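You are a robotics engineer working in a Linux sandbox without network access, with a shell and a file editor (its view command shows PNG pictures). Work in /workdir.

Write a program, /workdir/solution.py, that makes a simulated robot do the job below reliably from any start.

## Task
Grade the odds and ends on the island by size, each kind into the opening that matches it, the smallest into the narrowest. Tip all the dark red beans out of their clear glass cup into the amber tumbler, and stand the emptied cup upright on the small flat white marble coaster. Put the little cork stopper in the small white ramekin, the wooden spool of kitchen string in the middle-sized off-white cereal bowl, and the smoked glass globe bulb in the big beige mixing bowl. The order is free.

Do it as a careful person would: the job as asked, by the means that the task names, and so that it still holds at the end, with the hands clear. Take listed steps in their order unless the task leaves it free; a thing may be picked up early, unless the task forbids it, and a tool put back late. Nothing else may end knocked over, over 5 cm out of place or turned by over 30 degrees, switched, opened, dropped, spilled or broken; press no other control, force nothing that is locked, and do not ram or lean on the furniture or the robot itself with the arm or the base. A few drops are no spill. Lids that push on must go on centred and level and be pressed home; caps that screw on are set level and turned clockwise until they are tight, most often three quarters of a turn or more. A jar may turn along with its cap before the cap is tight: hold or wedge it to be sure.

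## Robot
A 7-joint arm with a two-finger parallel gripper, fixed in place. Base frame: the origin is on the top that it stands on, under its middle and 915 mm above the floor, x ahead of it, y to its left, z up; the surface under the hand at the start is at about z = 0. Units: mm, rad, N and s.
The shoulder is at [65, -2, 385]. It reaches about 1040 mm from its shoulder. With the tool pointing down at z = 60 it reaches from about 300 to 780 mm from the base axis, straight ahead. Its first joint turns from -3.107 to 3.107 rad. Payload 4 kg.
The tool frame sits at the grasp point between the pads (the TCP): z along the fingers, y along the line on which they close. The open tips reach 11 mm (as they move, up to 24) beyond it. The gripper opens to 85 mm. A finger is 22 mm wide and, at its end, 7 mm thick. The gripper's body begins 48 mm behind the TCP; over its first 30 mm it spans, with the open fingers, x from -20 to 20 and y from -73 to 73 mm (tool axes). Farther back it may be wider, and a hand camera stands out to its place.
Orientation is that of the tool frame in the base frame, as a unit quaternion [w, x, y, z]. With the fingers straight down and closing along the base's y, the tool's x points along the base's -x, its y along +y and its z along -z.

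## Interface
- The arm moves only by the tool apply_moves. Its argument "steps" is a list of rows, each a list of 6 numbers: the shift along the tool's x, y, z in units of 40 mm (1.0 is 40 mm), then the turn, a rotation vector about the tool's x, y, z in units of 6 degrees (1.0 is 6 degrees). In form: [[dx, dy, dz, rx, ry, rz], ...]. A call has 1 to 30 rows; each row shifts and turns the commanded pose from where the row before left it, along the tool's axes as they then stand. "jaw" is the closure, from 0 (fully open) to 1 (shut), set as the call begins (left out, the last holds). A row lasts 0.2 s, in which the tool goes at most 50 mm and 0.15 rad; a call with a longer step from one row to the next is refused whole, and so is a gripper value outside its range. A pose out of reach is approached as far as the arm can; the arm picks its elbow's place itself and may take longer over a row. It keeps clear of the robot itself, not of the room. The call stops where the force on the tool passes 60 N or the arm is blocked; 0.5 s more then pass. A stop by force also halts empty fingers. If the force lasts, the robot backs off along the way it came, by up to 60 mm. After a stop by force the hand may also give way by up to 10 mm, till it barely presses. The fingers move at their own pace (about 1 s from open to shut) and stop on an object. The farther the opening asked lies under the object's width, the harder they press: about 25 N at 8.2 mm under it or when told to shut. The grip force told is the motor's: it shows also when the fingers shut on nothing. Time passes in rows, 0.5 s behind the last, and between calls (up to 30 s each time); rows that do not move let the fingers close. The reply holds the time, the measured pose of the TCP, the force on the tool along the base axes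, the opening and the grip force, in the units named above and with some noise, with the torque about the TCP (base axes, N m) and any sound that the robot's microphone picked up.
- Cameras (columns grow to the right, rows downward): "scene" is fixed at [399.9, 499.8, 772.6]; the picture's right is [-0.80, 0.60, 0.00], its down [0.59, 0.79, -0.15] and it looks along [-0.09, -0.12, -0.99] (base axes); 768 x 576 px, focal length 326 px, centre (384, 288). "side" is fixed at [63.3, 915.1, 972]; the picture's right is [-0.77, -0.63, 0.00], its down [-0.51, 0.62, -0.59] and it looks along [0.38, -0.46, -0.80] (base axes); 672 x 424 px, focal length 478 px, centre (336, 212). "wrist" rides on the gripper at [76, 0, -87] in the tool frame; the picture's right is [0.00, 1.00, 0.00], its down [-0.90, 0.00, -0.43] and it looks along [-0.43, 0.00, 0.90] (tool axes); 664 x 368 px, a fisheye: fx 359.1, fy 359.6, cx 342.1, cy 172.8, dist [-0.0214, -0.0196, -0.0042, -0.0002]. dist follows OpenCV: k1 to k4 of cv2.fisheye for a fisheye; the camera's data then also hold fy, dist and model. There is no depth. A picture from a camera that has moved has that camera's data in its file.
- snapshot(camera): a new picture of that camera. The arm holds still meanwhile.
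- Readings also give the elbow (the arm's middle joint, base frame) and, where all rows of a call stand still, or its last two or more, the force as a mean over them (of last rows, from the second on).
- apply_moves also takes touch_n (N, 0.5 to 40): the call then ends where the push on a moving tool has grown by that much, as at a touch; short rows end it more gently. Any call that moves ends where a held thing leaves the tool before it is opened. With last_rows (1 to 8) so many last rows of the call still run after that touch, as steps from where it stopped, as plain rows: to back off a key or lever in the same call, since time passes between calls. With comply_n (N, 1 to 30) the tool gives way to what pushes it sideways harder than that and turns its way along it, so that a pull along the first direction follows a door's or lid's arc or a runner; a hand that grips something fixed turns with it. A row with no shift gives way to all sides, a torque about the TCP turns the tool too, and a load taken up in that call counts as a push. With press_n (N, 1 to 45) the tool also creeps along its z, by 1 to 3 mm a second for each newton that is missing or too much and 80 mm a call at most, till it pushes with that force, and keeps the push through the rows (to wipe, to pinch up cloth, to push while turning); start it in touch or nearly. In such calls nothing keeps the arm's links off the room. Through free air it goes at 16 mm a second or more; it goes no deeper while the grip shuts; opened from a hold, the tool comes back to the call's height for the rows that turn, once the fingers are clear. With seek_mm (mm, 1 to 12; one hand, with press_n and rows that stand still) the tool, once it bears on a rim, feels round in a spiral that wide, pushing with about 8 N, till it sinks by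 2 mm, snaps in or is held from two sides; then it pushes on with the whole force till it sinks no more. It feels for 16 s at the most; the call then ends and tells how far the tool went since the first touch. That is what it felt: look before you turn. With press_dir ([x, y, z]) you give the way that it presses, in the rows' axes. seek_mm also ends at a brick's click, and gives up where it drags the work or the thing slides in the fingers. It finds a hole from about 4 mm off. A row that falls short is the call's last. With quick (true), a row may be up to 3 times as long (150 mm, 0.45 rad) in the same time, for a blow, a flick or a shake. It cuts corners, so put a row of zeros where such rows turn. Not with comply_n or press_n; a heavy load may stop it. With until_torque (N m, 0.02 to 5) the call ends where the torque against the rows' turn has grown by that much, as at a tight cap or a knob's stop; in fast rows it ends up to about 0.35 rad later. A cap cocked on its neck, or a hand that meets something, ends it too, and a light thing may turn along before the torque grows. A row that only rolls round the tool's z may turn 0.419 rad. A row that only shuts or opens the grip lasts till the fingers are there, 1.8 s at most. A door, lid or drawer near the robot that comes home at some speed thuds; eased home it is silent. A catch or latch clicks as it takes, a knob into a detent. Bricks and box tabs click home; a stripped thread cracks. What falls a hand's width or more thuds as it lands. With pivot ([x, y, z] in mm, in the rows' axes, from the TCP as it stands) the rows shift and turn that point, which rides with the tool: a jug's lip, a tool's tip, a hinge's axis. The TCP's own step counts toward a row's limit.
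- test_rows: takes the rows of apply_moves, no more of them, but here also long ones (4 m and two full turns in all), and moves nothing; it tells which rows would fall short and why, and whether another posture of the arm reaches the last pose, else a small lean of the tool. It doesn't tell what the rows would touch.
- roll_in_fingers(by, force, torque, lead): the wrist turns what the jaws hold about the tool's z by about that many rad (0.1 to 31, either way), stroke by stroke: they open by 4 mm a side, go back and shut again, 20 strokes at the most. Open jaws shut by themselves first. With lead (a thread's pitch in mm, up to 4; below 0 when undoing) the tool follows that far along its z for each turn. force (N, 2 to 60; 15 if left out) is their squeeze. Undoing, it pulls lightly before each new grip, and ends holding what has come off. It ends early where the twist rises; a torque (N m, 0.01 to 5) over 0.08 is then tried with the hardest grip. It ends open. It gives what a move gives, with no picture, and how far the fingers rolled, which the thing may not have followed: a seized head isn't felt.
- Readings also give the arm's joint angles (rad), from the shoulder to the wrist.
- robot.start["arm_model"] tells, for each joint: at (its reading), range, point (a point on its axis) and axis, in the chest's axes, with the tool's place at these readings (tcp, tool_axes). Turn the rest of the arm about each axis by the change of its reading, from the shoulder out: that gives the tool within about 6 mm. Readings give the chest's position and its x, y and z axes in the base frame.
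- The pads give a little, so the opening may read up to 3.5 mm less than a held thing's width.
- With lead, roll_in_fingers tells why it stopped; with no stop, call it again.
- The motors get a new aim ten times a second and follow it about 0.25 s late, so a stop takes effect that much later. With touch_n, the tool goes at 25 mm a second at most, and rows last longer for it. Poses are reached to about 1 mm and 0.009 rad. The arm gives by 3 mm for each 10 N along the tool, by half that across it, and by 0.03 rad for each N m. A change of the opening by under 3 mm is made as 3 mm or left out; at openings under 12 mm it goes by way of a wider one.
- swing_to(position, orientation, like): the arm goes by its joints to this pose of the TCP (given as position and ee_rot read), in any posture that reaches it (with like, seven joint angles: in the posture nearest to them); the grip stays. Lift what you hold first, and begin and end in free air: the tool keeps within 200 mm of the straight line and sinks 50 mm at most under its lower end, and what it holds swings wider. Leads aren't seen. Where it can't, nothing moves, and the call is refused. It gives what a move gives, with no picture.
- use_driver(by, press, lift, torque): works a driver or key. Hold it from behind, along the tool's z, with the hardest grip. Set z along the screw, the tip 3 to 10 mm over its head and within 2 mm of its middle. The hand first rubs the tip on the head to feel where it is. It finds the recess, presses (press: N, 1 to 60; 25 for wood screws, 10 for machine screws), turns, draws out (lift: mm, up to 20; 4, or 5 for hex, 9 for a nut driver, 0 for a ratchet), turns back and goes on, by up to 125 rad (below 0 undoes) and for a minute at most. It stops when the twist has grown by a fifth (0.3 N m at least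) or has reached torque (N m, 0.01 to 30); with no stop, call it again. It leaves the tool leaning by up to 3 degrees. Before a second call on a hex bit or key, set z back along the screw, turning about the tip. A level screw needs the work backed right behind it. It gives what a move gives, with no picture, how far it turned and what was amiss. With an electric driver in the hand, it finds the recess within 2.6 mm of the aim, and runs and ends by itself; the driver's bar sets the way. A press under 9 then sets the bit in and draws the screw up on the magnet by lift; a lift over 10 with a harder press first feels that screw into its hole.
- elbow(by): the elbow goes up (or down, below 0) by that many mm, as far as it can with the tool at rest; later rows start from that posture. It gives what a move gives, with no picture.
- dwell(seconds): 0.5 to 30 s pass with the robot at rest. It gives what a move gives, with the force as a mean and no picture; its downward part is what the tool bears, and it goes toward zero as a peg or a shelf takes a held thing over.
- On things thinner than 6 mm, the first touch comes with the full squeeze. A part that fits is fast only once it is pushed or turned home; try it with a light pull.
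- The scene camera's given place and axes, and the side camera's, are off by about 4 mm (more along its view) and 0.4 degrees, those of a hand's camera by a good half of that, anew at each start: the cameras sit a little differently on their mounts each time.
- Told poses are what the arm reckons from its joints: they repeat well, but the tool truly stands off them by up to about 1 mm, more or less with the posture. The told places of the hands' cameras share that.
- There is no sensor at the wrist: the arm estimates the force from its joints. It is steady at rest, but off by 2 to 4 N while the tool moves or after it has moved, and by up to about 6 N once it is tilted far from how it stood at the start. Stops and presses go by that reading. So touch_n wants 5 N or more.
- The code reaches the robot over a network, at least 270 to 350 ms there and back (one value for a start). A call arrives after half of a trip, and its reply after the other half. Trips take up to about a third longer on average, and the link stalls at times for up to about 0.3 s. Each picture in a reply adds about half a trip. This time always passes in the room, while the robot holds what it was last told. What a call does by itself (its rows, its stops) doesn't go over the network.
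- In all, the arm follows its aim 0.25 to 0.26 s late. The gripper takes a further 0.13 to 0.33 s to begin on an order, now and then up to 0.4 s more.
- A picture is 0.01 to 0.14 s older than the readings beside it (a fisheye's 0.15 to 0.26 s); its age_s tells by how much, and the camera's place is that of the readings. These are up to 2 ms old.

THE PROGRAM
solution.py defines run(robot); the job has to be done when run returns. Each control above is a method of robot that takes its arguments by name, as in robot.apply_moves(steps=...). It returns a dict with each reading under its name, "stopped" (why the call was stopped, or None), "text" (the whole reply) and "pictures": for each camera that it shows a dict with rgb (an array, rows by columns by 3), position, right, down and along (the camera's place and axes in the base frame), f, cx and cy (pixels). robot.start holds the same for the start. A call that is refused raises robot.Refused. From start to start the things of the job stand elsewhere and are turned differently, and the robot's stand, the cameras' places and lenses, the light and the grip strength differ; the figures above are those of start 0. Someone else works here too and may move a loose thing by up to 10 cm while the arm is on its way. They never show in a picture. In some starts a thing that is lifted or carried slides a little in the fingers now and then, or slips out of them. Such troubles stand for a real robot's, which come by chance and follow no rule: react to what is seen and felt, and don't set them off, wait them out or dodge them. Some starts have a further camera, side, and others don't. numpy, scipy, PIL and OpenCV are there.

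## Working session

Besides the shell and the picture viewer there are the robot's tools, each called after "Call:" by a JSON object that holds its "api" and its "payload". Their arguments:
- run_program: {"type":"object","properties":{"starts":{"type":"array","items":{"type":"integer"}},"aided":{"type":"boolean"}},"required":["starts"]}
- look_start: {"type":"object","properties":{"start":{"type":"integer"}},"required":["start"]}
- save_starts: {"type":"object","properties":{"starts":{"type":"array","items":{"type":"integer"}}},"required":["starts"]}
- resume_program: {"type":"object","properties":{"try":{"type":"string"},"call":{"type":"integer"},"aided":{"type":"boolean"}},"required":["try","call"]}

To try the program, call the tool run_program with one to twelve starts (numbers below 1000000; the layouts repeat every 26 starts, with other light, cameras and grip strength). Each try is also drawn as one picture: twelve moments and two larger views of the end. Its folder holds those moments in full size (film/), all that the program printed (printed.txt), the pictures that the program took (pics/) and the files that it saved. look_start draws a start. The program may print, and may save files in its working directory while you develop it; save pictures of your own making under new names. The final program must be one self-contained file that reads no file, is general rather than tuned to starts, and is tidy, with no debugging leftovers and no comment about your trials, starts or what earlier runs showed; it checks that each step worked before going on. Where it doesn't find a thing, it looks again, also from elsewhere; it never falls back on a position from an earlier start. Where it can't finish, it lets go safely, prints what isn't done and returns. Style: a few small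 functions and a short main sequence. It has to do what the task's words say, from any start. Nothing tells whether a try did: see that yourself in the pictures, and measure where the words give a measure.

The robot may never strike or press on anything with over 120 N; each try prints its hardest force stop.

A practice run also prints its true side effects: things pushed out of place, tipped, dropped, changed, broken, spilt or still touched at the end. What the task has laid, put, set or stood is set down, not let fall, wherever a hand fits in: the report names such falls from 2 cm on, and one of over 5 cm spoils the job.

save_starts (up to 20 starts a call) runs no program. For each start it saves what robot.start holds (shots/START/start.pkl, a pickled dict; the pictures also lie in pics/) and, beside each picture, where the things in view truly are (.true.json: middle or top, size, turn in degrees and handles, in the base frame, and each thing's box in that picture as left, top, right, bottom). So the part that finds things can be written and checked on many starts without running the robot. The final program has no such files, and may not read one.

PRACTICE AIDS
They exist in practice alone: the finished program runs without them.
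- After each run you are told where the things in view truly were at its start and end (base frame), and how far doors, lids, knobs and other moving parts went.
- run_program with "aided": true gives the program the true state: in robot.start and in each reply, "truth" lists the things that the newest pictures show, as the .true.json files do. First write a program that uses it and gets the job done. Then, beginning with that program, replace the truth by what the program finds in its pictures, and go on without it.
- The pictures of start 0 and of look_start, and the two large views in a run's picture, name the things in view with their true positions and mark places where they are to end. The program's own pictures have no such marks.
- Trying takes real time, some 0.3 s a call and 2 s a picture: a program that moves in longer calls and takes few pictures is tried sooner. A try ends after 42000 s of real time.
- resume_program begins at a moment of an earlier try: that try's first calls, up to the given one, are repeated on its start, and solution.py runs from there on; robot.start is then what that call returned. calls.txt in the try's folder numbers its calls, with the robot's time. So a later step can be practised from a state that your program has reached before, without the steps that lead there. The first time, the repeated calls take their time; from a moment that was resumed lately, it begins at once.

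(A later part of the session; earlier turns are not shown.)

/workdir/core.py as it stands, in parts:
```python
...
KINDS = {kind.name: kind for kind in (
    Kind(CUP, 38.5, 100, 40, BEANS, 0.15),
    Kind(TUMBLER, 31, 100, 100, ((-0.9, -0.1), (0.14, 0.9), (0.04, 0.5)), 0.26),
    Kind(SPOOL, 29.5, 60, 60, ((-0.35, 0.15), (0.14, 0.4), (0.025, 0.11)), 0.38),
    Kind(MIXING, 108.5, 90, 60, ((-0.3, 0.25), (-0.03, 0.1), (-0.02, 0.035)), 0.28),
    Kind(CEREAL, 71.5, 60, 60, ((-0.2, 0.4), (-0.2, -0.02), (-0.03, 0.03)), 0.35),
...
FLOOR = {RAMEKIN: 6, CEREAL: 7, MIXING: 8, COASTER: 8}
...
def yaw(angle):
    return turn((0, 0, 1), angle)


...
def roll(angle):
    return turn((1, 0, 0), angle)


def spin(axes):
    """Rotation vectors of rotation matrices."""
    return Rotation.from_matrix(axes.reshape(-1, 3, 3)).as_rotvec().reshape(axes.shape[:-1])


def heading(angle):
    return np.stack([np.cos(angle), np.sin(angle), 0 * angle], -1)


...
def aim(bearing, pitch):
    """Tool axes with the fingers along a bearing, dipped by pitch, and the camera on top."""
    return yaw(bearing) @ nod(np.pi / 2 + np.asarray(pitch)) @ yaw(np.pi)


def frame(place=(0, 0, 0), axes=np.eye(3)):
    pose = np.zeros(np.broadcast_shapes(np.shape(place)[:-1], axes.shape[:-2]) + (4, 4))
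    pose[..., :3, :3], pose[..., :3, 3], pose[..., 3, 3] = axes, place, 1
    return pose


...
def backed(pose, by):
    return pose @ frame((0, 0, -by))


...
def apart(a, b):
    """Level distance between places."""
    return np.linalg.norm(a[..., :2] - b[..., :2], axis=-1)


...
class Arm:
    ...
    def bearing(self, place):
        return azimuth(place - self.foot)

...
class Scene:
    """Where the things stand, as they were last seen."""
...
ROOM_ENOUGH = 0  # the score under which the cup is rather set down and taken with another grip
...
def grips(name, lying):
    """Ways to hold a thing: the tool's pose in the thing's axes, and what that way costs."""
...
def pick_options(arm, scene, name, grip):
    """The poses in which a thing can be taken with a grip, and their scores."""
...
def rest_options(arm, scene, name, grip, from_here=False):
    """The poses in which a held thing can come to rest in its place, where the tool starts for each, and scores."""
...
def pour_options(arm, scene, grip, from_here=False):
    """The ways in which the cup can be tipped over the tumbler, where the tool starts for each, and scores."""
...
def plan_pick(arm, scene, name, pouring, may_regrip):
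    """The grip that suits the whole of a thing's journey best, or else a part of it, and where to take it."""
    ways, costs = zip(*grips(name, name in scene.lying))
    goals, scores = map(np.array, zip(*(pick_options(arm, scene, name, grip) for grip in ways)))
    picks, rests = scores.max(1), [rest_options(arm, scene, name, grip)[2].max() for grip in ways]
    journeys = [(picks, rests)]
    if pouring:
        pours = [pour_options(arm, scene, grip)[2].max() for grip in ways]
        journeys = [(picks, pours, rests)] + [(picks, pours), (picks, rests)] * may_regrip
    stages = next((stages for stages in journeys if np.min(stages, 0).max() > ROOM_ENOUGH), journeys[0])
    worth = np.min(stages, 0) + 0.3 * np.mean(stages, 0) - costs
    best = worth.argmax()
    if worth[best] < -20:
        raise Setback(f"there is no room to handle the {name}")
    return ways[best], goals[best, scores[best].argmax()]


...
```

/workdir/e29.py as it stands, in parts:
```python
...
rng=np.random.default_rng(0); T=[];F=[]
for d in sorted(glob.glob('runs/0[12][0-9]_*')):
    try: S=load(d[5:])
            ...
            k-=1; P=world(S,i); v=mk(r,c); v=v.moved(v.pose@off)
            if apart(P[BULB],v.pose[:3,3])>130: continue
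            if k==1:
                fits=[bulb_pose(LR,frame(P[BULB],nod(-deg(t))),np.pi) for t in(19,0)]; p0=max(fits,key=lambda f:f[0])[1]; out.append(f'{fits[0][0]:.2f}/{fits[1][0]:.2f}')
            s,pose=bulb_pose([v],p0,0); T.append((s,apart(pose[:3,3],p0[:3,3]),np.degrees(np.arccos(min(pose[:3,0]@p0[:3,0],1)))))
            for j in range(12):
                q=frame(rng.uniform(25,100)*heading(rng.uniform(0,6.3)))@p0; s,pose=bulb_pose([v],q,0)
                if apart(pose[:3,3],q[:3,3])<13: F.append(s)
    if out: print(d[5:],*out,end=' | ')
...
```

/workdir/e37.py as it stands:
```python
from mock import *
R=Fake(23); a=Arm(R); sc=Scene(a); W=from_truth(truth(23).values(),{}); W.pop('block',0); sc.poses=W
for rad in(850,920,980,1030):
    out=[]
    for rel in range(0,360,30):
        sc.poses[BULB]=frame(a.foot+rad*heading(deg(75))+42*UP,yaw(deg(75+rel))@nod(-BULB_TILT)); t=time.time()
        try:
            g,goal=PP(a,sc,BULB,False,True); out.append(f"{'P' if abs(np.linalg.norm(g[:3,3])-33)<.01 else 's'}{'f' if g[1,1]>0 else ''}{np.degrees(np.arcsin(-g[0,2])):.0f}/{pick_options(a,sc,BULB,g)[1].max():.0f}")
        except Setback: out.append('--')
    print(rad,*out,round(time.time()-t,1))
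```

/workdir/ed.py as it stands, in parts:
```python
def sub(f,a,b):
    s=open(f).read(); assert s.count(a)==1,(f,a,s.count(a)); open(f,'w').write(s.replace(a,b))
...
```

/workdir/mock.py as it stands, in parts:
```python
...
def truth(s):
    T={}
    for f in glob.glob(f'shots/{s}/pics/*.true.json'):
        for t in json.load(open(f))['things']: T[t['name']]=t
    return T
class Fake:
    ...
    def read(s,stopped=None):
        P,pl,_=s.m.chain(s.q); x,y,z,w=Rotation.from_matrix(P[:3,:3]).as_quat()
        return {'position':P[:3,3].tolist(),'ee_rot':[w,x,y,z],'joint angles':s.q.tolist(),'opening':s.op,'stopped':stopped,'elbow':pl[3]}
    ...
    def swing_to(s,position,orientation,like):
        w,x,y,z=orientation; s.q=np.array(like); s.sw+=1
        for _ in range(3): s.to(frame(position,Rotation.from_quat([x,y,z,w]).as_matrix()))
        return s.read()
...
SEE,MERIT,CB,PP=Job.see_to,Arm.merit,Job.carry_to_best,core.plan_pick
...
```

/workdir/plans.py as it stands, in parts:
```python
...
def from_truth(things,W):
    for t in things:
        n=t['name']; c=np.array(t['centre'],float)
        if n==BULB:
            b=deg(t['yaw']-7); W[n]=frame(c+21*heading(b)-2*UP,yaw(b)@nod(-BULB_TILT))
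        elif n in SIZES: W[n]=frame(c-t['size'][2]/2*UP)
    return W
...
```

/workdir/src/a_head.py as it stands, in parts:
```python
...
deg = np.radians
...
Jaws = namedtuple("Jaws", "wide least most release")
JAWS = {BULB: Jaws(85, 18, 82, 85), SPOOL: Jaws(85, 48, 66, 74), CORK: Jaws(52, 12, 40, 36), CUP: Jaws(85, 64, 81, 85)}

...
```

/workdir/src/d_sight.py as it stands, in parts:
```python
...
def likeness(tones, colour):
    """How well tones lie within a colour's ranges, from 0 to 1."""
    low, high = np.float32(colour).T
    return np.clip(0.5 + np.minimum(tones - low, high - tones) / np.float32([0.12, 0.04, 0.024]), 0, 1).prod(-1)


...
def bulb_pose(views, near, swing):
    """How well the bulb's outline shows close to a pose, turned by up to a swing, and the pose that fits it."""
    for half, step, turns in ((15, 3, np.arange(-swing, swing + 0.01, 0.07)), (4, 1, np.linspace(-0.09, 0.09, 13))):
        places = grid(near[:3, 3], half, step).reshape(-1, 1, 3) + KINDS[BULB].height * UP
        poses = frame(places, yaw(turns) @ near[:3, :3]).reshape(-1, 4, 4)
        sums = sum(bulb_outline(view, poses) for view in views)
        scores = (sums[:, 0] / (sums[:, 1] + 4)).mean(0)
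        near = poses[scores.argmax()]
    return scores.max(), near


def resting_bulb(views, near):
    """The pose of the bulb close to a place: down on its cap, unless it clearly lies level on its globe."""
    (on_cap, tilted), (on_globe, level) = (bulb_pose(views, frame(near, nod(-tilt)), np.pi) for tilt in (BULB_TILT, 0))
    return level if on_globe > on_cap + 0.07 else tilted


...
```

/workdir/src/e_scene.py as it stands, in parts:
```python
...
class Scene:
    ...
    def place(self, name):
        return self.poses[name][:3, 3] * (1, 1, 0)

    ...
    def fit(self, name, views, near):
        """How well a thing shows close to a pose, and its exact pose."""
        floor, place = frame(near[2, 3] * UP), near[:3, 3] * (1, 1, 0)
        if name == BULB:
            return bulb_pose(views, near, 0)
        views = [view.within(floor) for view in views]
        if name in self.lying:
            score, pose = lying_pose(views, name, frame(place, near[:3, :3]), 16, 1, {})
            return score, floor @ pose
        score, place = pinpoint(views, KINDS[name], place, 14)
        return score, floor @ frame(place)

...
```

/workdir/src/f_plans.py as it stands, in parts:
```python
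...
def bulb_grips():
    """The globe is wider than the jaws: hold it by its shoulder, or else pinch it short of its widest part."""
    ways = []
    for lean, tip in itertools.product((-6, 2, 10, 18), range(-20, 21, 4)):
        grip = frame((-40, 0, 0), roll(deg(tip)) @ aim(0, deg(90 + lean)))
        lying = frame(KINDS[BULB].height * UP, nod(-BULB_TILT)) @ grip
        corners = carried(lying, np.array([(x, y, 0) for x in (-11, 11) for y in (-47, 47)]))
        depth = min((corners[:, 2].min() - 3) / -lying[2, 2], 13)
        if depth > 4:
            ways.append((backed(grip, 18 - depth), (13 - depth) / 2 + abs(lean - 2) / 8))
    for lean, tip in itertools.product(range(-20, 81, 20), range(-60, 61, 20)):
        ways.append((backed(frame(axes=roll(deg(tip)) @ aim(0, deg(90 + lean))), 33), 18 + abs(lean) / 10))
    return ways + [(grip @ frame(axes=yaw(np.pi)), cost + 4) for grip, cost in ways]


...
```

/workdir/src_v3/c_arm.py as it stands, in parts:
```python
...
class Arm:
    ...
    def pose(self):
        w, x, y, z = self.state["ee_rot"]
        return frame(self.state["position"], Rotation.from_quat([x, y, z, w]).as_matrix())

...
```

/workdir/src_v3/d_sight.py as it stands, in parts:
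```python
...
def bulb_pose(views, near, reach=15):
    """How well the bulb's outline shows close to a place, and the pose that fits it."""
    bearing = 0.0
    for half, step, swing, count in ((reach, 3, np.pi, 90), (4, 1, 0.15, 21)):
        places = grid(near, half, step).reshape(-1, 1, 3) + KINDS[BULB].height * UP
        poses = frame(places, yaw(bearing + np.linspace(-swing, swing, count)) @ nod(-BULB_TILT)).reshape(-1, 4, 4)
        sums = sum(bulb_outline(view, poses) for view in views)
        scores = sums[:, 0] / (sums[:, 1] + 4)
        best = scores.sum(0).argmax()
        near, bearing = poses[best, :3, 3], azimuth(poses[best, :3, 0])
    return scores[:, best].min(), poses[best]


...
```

Call:
{"api": "run_program", "payload": {"starts": [169,172], "aided": true}}

```text
start 169: the program ran to its end; ended at 218 s after 132 calls; force stops 0; side effects: none; picture: runs/036_start169/film.png
truly, at the start (base frame, mm): bean cup middle [522.0, 633.0, 50.0], turned -137.0 degrees; amber tumbler middle [733.0, 228.0, 50.0], turned -49.0 degrees; marble coaster middle [603.0, 500.0, 4.0], turned -86.0 degrees; cork stopper middle [618.0, 244.0, 17.0], turned -126.0 degrees; ramekin middle [612.0, 100.0, 20.0], turned 125.0 degrees; kitchen string spool middle [501.0, 422.0, 30.0], turned 93.0 degrees; cereal bowl middle [492.0, 24.0, 30.0], turned 41.0 degrees; smoked globe bulb middle [340.0, 594.0, 44.0], turned -37.0 degrees; mixing bowl middle [354.0, 164.0, 45.0], turned 40.0 degrees; slotted wooden block middle [123.0, 316.0, 85.0], turned -47.0 degrees
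truly, at the end (base frame, mm): bean cup middle [522.0, 633.0, 50.0], turned -137.0 degrees; amber tumbler middle [733.0, 228.0, 50.0], turned -49.0 degrees; marble coaster middle [603.0, 500.0, 4.0], turned -86.0 degrees; cork stopper middle [618.0, 244.0, 17.0], turned -126.0 degrees; ramekin middle [612.0, 100.0, 20.0], turned 125.0 degrees; kitchen string spool middle [501.0, 422.0, 30.0], turned 93.0 degrees; cereal bowl middle [492.0, 24.0, 30.0], turned 41.0 degrees; smoked globe bulb middle [299.0, 657.0, 44.0], turned -27.0 degrees; mixing bowl middle [354.0, 164.0, 45.0], turned 40.0 degrees; gold trim strip middle [184.0, 809.0, 6.0], turned -69.0 degrees; slotted wooden block middle [123.0, 316.0, 85.0], turned -47.0 degrees
0 0 28 False [-0. -0. -0.] [0.7, -0.2, 1.7] open 74.8 73.7 30.6 None [ 1.  0. 38.] 21 20
0 0 24 False [ 0. -0. -0.] [-0.2, -1.3, 2.4] open 77.2 76.7 32.3 None [ 1. -1. 38.] 21 20
0 0 20 False [ 0. -0.  1.] [0.5, -1.2, 1.7] open 80.7 80.5 32.9 None [ 1. -1. 38.] 21 20
20 0 24 False [-0. -1. -0.] [0.5, -1.4, 0.4] open 81.3 80.7 32.1 None [ 0.  0. 38.] 21 20
40 0 24 False [1. 0. 0.] [0.9, -1.9, -1.4] open 85.3 85.3 34.4 None [ 0.  1. 39.] 21 21
60 0 24 False [-1. -2. -3.] [-0.7, -4.3, 3.5] open 72.4 35.1 0.9 stopped in row 2: the held thing left th [-24.  25.   0.] 21 21
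0 40 24 False [ 0. -0.  0.] [0.8, -1.0, 0.5] open 75.9 68.9 33.4 None [ 4.  3. 30.] 21 33

start 172: the program ran to its end; ended at 231 s after 133 calls; force stops 0; side effects: none; picture: runs/036_start172/film.png
truly, at the start (base frame, mm): bean cup middle [622.0, 412.0, 50.0], turned 127.0 degrees; amber tumbler middle [723.0, 230.0, 50.0], turned 113.0 degrees; marble coaster middle [722.0, 484.0, 4.0], turned -33.0 degrees; cork stopper middle [479.0, 397.0, 17.0], turned 103.0 degrees; ramekin middle [519.0, 214.0, 20.0], turned -138.0 degrees; kitchen string spool middle [339.0, 467.0, 30.0], turned 56.0 degrees; cereal bowl middle [391.0, -2.0, 30.0], turned -48.0 degrees; smoked globe bulb middle [296.0, 610.0, 44.0], turned -38.0 degrees; mixing bowl middle [300.0, 262.0, 45.0], turned -48.0 degrees; slotted wooden block middle [74.0, 336.0, 85.0], turned -48.0 degrees
truly, at the end (base frame, mm): bean cup middle [622.0, 412.0, 50.0], turned 127.0 degrees; amber tumbler middle [723.0, 230.0, 50.0], turned 113.0 degrees; marble coaster middle [722.0, 484.0, 4.0], turned -33.0 degrees; cork stopper middle [479.0, 397.0, 17.0], turned 103.0 degrees; ramekin middle [519.0, 214.0, 20.0], turned -138.0 degrees; kitchen string spool middle [339.0, 467.0, 30.0], turned 56.0 degrees; cereal bowl middle [391.0, -2.0, 30.0], turned -48.0 degrees; smoked globe bulb middle [260.0, 653.0, 44.0], turned -31.0 degrees; mixing bowl middle [300.0, 262.0, 45.0], turned -48.0 degrees; gold trim strip middle [149.0, 824.0, 6.0], turned -68.0 degrees; slotted wooden block middle [74.0, 336.0, 85.0], turned -48.0 degrees
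0 0 28 False [-0.  0. -0.] [0.2, 0.4, 0.0] open 74.4 74.4 25.6 None [-1. -2. 38.] 21 21
0 0 24 False [0. 0. 0.] [0.2, 2.2, -1.0] open 77.2 77.2 25.8 None [-2. -2. 38.] 21 21
0 0 20 False [0. 0. 1.] [-0.7, 1.5, -1.2] open 80.0 80.0 25.2 None [-2. -2. 38.] 21 21
20 0 24 False [-1.  0. -0.] [0.3, 1.8, 2.1] open 80.0 80.0 25.7 None [-2. -2. 37.] 21 21
40 0 24 False [ 1. -3. -3.] [3.6, 2.2, 5.6] open 82.4 82.4 25.6 None [-3.  0. 35.] 21 15
60 0 24 False [-1. -0. -1.] [1.6, 0.9, 2.9] open 83.2 16.8 1.8 stopped in row 3: the held thing left th [-27.  28.   2.] 21 24
0 40 24 False [ 1. -0.  0.] [0.1, 1.7, 0.3] open 80.0 71.6 23.6 None [ 5.  0. 30.] 21 29
```

```bash
cd /workdir && python - <<'E'
from ed import *
sub('src/f_plans.py','''    for lean, tip in itertools.product(range(-20, 81, 20), range(-60, 61, 20)):
        ways.append((backed(frame(axes=roll(deg(tip)) @ aim(0, deg(90 + lean))), 33), 18 + abs(lean) / 10))
    return ways + [(grip @ frame(axes=yaw(np.pi)), cost + 4) for grip, cost in ways]
''','''    for lean, tip, twist in itertools.product(range(-20, 71, 15), range(-45, 46, 15), (0, np.pi)):
        grip = frame(axes=roll(deg(tip)) @ aim(0, deg(90 + lean)) @ yaw(twist))
        ways.append((backed(grip, 22 + lean / 15), 14 + ((lean - 15) ** 2 + tip ** 2) / 250))
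    return ways
''')
sub('src/a_head.py',"BULB: Jaws(85, 18, 82, 85)","BULB: Jaws(85, 18, 88, 85)")
sub('src/d_sight.py','''        scores = (sums[:, 0] / (sums[:, 1] + 4)).mean(0)
        near = poses[scores.argmax()]
    return scores.max(), near
''','''        scores = sums[:, 0] / (sums[:, 1] + 4)
        best = scores.sum(0).argmax()
        near = poses[best]
    return scores[:, best], near
''')
sub('src/d_sight.py',"How well the bulb's outline shows close to a pose, turned by up to a swing, and the pose that fits it.","How well the bulb's globe and neck show close to a pose, turned by up to a swing, and the pose that fits.")
sub('src/d_sight.py',"if on_globe > on_cap + 0.07 else","if on_globe.mean() > on_cap.mean() + 0.07 else")
sub('src/e_scene.py',"            return bulb_pose(views, near, 0)\n","            (globe, _), pose = bulb_pose(views, near, 0)\n            return globe, pose\n")
E
python build.py; sed -i "s/0\[12\]\[0-9\]_/0[23][0-9]_/; s/key=lambda f:f\[0\])\[1\]; out.append(.*/key=lambda f:f[0].mean()+.2*f[1][2,0])[1]/; s/T.append((s,/T.append((s[0],/; s/F.append(s)/F.append(round(float(s[0]),2))/; s/>130: continue/>(130 if '035' not in d else 300): continue/" e29.py; sed -i "s/^            for j in range(12):/            if s[0]<.56: print(d,n,s.round(2).tolist(),T[-1][1].round())\n&/" e29.py; python e29.py; sed -i "s/abs(np.linalg.norm(g\[:3,3\])-33)<.01/np.linalg.norm(g[:3,3])<33/; s/for rad in(850,920,980,1030)/for rad in(700,850,920,980)/" e37.py; python e37.py
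```

```text
runs/029_start168 246 pick1006 [0.4300000071525574, 0.0] 21.0
runs/033_start169 38 pick1028 [0.5600000023841858, 0.6299999952316284] 7.0
runs/033_start172 40 pick1028 [0.550000011920929, 0.6700000166893005] 9.0
runs/033_start175 40 pick1028 [0.5600000023841858, 0.5600000023841858] 3.0
runs/035_start179 78 pick1033 [0.5099999904632568, 0.36000001430511475] 2.0
runs/035_start179 130 pick1033 [0.47999998927116394, 0.38999998569488525] 7.0

[0.43, 0.48, 0.51, 0.55, 0.56, 0.56] [ 8.6  8.6  8.9 10.3 10.8 20.6] [1.6 1.7 1.7 2.4 2.4 3.3 3.3 3.3 4.1] 85 [0.43, 0.45, 0.45, 0.45, 0.46, 0.47, 0.48, 0.5, 0.51] 319
700 s18/22 s18/22 s18/22 s10/17 s18/16 s18/16 P25/19 s18/16 s18/16 s10/17 s18/22 s18/22 2.4
850 s2/19 s2/20 s10/17 P10/19 P25/18 P25/18 P40/2 P25/18 P25/18 P10/19 s10/17 s2/20 2.5
920 P-20/20 s-6/15 P-5/19 P10/18 P25/18 P40/17 -- P40/17 P25/18 P10/18 P-5/19 s-6/15 2.4
980 -- -- -- -- -- -- -- -- -- -- -- -- 2.6
```

```bash
cd /workdir && python - <<'E'
from ed import *
sub('src/d_sight.py','''        scores = sums[:, 0] / (sums[:, 1] + 4)
        best = scores.sum(0).argmax()
        near = poses[best]
    return scores[:, best], near
''','''        scores = (sums[:, 0] / (sums[:, 1] + 4)).mean(0)
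        near = poses[scores.argmax()]
    return scores.max(), near
''')
sub('src/d_sight.py',"How well the bulb's globe and neck show close to a pose, turned by up to a swing, and the pose that fits.","How well the bulb's outline shows close to a pose, turned by up to a swing, and the pose that fits it.")
sub('src/d_sight.py',"if on_globe.mean() > on_cap.mean() + 0.07 else","if on_globe > on_cap + 0.07 else")
sub('src/e_scene.py',"            (globe, _), pose = bulb_pose(views, near, 0)\n            return globe, pose\n","            return bulb_pose(views, near, 0)\n")
E
python build.py; awk 'length>120{print FILENAME":"FNR": "$0}' src/*.py; python - <<'E'
import re,ast
s=open('core.py').read(); t=ast.parse(s)
names=[n.name for n in ast.walk(t) if isinstance(n,(ast.FunctionDef,ast.ClassDef))]+[x.id for n in t.body if isinstance(n,ast.Assign) for x in ast.walk(n.targets[0]) if isinstance(x,ast.Name)]
print([n for n in names if len(re.findall(r'\b'+n+r'\b',s))<2])
print(sorted([(n.end_lineno-n.lineno+1,n.name) for n in ast.walk(t) if isinstance(n,ast.FunctionDef)])[-8:])
E
(for s in 1 2 3 4; do python mock.py "range(0,26)" 2 $s; done > m2.txt 2>&1 &) ; sleep 560; grep -v "^[0-9]" m2.txt | sort | uniq -c; wc -l m2.txt
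```

```text
src/c_arm.py:147:         way = frame(self.foot, yaw(np.linspace(*bearings, count))) @ frame(np.linspace(first, last, count)[:, :3, 3], axes)
src/c_arm.py:188:             if apart(pose[:3, 3], kept[-1][:3, 3]) > 60 or np.linalg.norm(spin(kept[-1][:3, :3].T @ pose[:3, :3])) > 0.2:
src/c_arm.py:215:             self.state = self.robot.swing_to(position=pose[:3, 3].tolist(), orientation=[w, x, y, z], like=like.tolist())
src/d_sight.py:100:     return sum(likeness(tones, colour) * seen for tones, seen in samples) / sum((seen for _, seen in samples), 0.15 * np.sqrt(len(views)))
src/e_scene.py:31:         under = [name for name in FLOOR.keys() & self.poses.keys() if apart(place, self.place(name)) < KINDS[name].radius]
[]
[(17, 'bulb_outline'), (17, 'survey'), (18, 'confirm'), (19, 'put'), (19, 'send'), (20, 'pick'), (24, 'camera_offset'), (29, 'pour')]
     10 bean cup: there is no room to handle the bean cup
      1 not done: the bean cup is not in its place (coaster)
      1 not done: the beans are not all in the amber tumbler
80 m2.txt
```

```bash
cd /workdir && sleep 170; python - <<'E'
import re
for l in open('m2.txt'):
    if l[0].isdigit():
        body=l.split(' z')[0]; v=[int(x) for x in re.findall(r'(?<![@\d])-\d+',body)]
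        if v and min(v)<-3 or 'bean bean' in l: print(l.strip()[:230])
E
wc -l m2.txt
```

```text
21 *bean *spoo bulb p17@78 12 12 | spoo p22@90 5 5 | cork p7@80 8 8 | bean bean z475 j3 0.94 slack 0.41 sw10 el0 st0.0 rows1146 19s
18 *bulb *spoo bulb p18@78 13 13 | spoo p22@50 -13 -13 | cork p16@80 8 8 | bean p21@30 13 13 | 22 22 | z371 j3 0.94 slack 0.11 sw2 el0 st0.0 rows798 8s
24 *bean *ambe bulb p14@75 14 14 | spoo p22@90 5 5 | cork p20@80 8 8 | bean bean z529 j3 0.76 slack 0.37 sw10 el0 st0.0 rows1132 19s
112 m2.txt
```

```bash
cd /workdir && python - <<'E'
from ed import *
a='src/c_arm.py'
sub(a,'''        way = frame(self.foot, yaw(np.linspace(*bearings, count))) @ frame(np.linspace(first, last, count)[:, :3, 3], axes)
''','''        places = np.linspace(first[:3, 3], last[:3, 3], count)
        way = frame(self.foot, yaw(np.linspace(*bearings, count))) @ frame(places, axes)
''')
sub(a,'''            if apart(pose[:3, 3], kept[-1][:3, 3]) > 60 or np.linalg.norm(spin(kept[-1][:3, :3].T @ pose[:3, :3])) > 0.2:
''','''            turned = np.linalg.norm(spin(kept[-1][:3, :3].T @ pose[:3, :3]))
            if apart(pose[:3, 3], kept[-1][:3, 3]) > 60 or turned > 0.2:
''')
sub(a,'''            self.state = self.robot.swing_to(position=pose[:3, 3].tolist(), orientation=[w, x, y, z], like=like.tolist())
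''','''            self.state = self.robot.swing_to(
                position=pose[:3, 3].tolist(), orientation=[w, x, y, z], like=like.tolist())
''')
sub('src/d_sight.py','''    return sum(likeness(tones, colour) * seen for tones, seen in samples) / sum((seen for _, seen in samples), 0.15 * np.sqrt(len(views)))
''','''    shown = sum(likeness(tones, colour) * seen for tones, seen in samples)
    return shown / (sum(seen for _, seen in samples) + 0.15 * np.sqrt(len(views)))
''')
sub('src/e_scene.py','''        under = [name for name in FLOOR.keys() & self.poses.keys() if apart(place, self.place(name)) < KINDS[name].radius]
        return under[0] if under else None
''','''        known = [name for name in FLOOR if name in self.poses]
        return next((name for name in known if apart(place, self.place(name)) < KINDS[name].radius), None)
''')
E
python build.py; grep -h "MOVED" runs/0*/log.txt | grep -v "bulb" | awk '{$1=$1};1' | cut -c7-75 | head -50
```

```text
bean cup over [847.0, 512.0, 50.0] {'name': 'amber tumbler', 'centre'
75 [435.0, -289.0, 50.0] {'name': 'amber tumbler', 'centre': [390.0, 
90 [390.0, -295.0, 54.0] {'name': 'amber tumbler', 'centre': [343.0, 
kitchen string spool pre [547.0, 344.0, 30.0] {'name': 'kitchen strin
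75 [494.0, 150.0, 50.0] {'name': 'amber tumbler', 'centre': [466.0, 1
90 [466.0, 114.0, 51.0] {'name': 'amber tumbler', 'centre': [462.0, 1
spool [502.0, 622.0, 30.0] [552.0, 644.0, 30.0] 0 tcp [499.0, 611.6, 
spool [552.0, 644.0, 30.0] [591.0, 662.0, 30.0] 0 tcp [499.0, 611.6, 
spool [759.0, 29.0, 30.0] [724.0, 75.0, 30.0] 0 tcp [747.7, 28.6, 104
cork [653.0, -209.0, 17.0] [688.0, -265.0, 11.0] 86 tcp [639.3, -205.
amber tumbler [792.0, 171.0, 50.0] [790.0, 184.0, 55.0] 14 tcp [776.5
amber tumbler [638.0, 532.0, 50.0] [623.0, 516.0, 51.0] 2 tcp [696.1,
coaster [603.0, 500.0, 4.0] [603.0, 440.0, 4.0] 0 tcp [500.7, 419.9, 
coaster [603.0, 440.0, 4.0] [602.0, 414.0, 4.0] 0 tcp [501.0, 420.4, 
cork [639.0, 261.0, 11.0] [642.0, 265.0, 11.0] 86 tcp [636.1, 266.3, 
amber tumbler [733.0, 228.0, 50.0] [758.0, 188.0, 55.0] 14 tcp [723.8
amber tumbler [733.0, 228.0, 50.0] [750.0, 190.0, 55.0] 15 tcp [723.3
amber tumbler [733.0, 228.0, 50.0] [733.0, 229.0, 180.0] 0 tcp [732.5
amber tumbler [733.0, 229.0, 180.0] [594.0, 614.0, 187.0] 45 tcp [595
amber tumbler [592.0, 615.0, 184.0] [593.0, 614.0, 132.0] 72 tcp [593
amber tumbler [593.0, 614.0, 132.0] [589.0, 616.0, 136.0] 86 tcp [589
amber tumbler [589.0, 616.0, 136.0] [580.0, 619.0, 142.0] 101 tcp [57
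amber tumbler [580.0, 619.0, 142.0] [570.0, 622.0, 151.0] 116 tcp [56
amber tumbler [570.0, 622.0, 151.0] [555.0, 625.0, 155.0] 131 tcp [55
amber tumbler [555.0, 625.0, 155.0] [594.0, 614.0, 186.0] 45 tcp [594
amber tumbler [594.0, 614.0, 186.0] [731.0, 229.0, 169.0] 0 tcp [729.
amber tumbler [731.0, 229.0, 169.0] [734.0, 228.0, 75.0] 0 tcp [732.7
amber tumbler [734.0, 228.0, 75.0] [735.0, 228.0, 50.0] 0 tcp [733.3,
amber tumbler [736.0, 228.0, 50.0] [736.0, 228.0, 182.0] 0 tcp [735.0
amber tumbler [736.0, 228.0, 182.0] [592.0, 613.0, 186.0] 45 tcp [593
amber tumbler [592.0, 611.0, 184.0] [593.0, 614.0, 134.0] 72 tcp [593
amber tumbler [593.0, 614.0, 134.0] [589.0, 614.0, 138.0] 86 tcp [590
amber tumbler [589.0, 614.0, 138.0] [579.0, 617.0, 142.0] 101 tcp [57
amber tumbler [579.0, 617.0, 142.0] [569.0, 621.0, 150.0] 116 tcp [56
amber tumbler [569.0, 621.0, 150.0] [554.0, 622.0, 155.0] 131 tcp [55
amber tumbler [554.0, 624.0, 155.0] [593.0, 612.0, 187.0] 45 tcp [594
amber tumbler [593.0, 612.0, 187.0] [734.0, 229.0, 172.0] 0 tcp [733.
amber tumbler [734.0, 229.0, 172.0] [737.0, 228.0, 75.0] 1 tcp [735.7
amber tumbler [737.0, 228.0, 75.0] [737.0, 227.0, 50.0] 0 tcp [736.5,
amber tumbler [737.0, 227.0, 50.0] [738.0, 227.0, 180.0] 0 tcp [737.6
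amber tumbler [738.0, 227.0, 180.0] [594.0, 613.0, 188.0] 45 tcp [594
amber tumbler [594.0, 613.0, 188.0] [592.0, 612.0, 183.0] 72 tcp [592
amber tumbler [592.0, 612.0, 183.0] [592.0, 613.0, 134.0] 72 tcp [593
amber tumbler [592.0, 613.0, 134.0] [586.0, 614.0, 135.0] 86 tcp [586
amber tumbler [586.0, 614.0, 135.0] [580.0, 617.0, 143.0] 101 tcp [58
amber tumbler [580.0, 617.0, 143.0] [568.0, 621.0, 151.0] 116 tcp [56
amber tumbler [568.0, 621.0, 151.0] [555.0, 623.0, 155.0] 131 tcp [55
amber tumbler [554.0, 623.0, 155.0] [592.0, 614.0, 186.0] 45 tcp [592
amber tumbler [592.0, 614.0, 186.0] [737.0, 227.0, 170.0] 0 tcp [736.
amber tumbler [737.0, 227.0, 170.0] [737.0, 227.0, 74.0] 0 tcp [736.2
```

```bash
cd /workdir && cat > e38.py <<'E'
from mock import *
for k in eval(sys.argv[1]):
    R=Fake(k); a=Arm(R); sc=Scene(a); W=from_truth(truth(k).values(),{}); W.pop('block',0); out=[]; n_all=0
    for n in eval(sys.argv[2]):
        for ang in range(0,360,45):
            p=W[n][:3,3]+75*heading(a.bearing(W[n][:3,3])+deg(ang))
            if not all(apart(p,W[o][:3,3])>KINDS[n].radius+KINDS[o].radius+12 for o in W if o!=n): continue
            sc.poses={**W,n:frame(p,W[n][:3,:3])}; n_all+=1
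            try: PP(a,sc,CUP,True,True)
            except Setback:
                G=[g for g,c in grips(CUP,0)]
                out.append(f"{n[:3]}{ang} r{apart(p,a.foot):.0f} "+'/'.join(f'{max(x):.0f}' for x in([pick_options(a,sc,CUP,g)[1].max() for g in G],[pour_options(a,sc,g)[2].max() for g in G],[rest_options(a,sc,CUP,g)[2].max() for g in G])))
    if out: print(k,n_all,*out,sep=' | ',flush=True)
E
timeout 570 python e38.py "range(0,26,2)" "[CUP,TUMBLER]" & timeout 570 python e38.py "range(1,26,2)" "[CUP,TUMBLER]"; wait
```

```text
1 | 16 | bea0 r992 -48/15/22
17 | 15 | bea0 r1000 -227/15/22
21 | 11 | bea0 r1049 -1164/15/22 | bea45 r1029 -1088/15/22 | bea315 r1029 -1082/15/22
22 | 15 | bea0 r1004 -248/11/18
24 | 11 | bea0 r977 -3/15/22
```

```bash
cd /workdir && python - <<'E'
from ed import *
sub('src/f_plans.py',"stages = next((stages for stages in journeys if np.min(stages, 0).max() > ROOM_ENOUGH), journeys[0])","stages = max(journeys, key=lambda journey: min(np.min(journey, 0).max(), ROOM_ENOUGH) + 2 * len(journey))")
E
python build.py; (python mock.py "[0,12,14,20]" & python mock.py "[21,22,24,17]"; wait) | cut -c1-170; awk 'length>120' core.py; cp core.py solution.py; ls runs/015_start94 runs/015_start94/film runs/015_start94/pics | head -40 | tr '\n' ' '
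```

```text
21 bulb p17@78 12 12 | spoo p22@90 5 5 | cork p7@80 8 8 | bean p5@25 15 15 | 21 21 | z333 j3 0.94 slack 0.38 sw1 el0 st2.2 rows820 8s
0 bulb p14@75 12 12 | spoo p22@90 5 5 | cork p20@80 8 8 | bean p21@35 11 11 | 4 4 | z359 j3 1.00 slack 0.42 sw1 el0 st0.0 rows767 8s
22 bulb p19@69 10 10 | spoo p22@80 5 5 | cork p20@70 6 6 | bean p12@15 10 9 | 14 14 | z294 j3 1.08 slack 0.41 sw1 el0 st0.4 rows816 8s
12 bulb p17@78 13 13 | spoo p19@90 5 5 | cork p18@80 8 8 | bean p10@15 10 10 | 12 12 | z295 j3 0.90 slack 0.19 sw1 el0 st0.0 rows840 8s
14 bulb p20@71 9 9 | spoo p21@90 5 5 | cork p14@80 8 8 | bean p13@15 7 7 | 15 16 | z360 j3 0.90 slack 0.09 sw1 el0 st0.0 rows833 8s
24 bulb p14@75 14 14 | spoo p22@90 5 5 | cork p18@80 8 8 | bean p8@50 22 22 | p22@30 15 15 | 22 22 | z402 j3 0.76 slack 0.37 sw1 el0 st1.3 rows890 9s
20 bulb p15@75 14 14 | spoo p22@70 1 1 | cork p21@80 8 8 | bean p22@40 3 3 | 7 7 | z417 j3 0.84 slack 0.39 sw1 el0 st0.0 rows815 8s
17 bulb p18@78 12 12 | spoo p22@80 5 5 | cork p21@80 8 8 | bean p15@20 13 14 | 17 17 | z368 j3 0.88 slack 0.38 sw1 el0 st0.5 rows787 8s
runs/015_start94: calls.txt film.png printed.txt solution.py ls: cannot access 'runs/015_start94/film': No such file or directory
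ls: cannot access 'runs/015_start94/pics': No such file or directory
```

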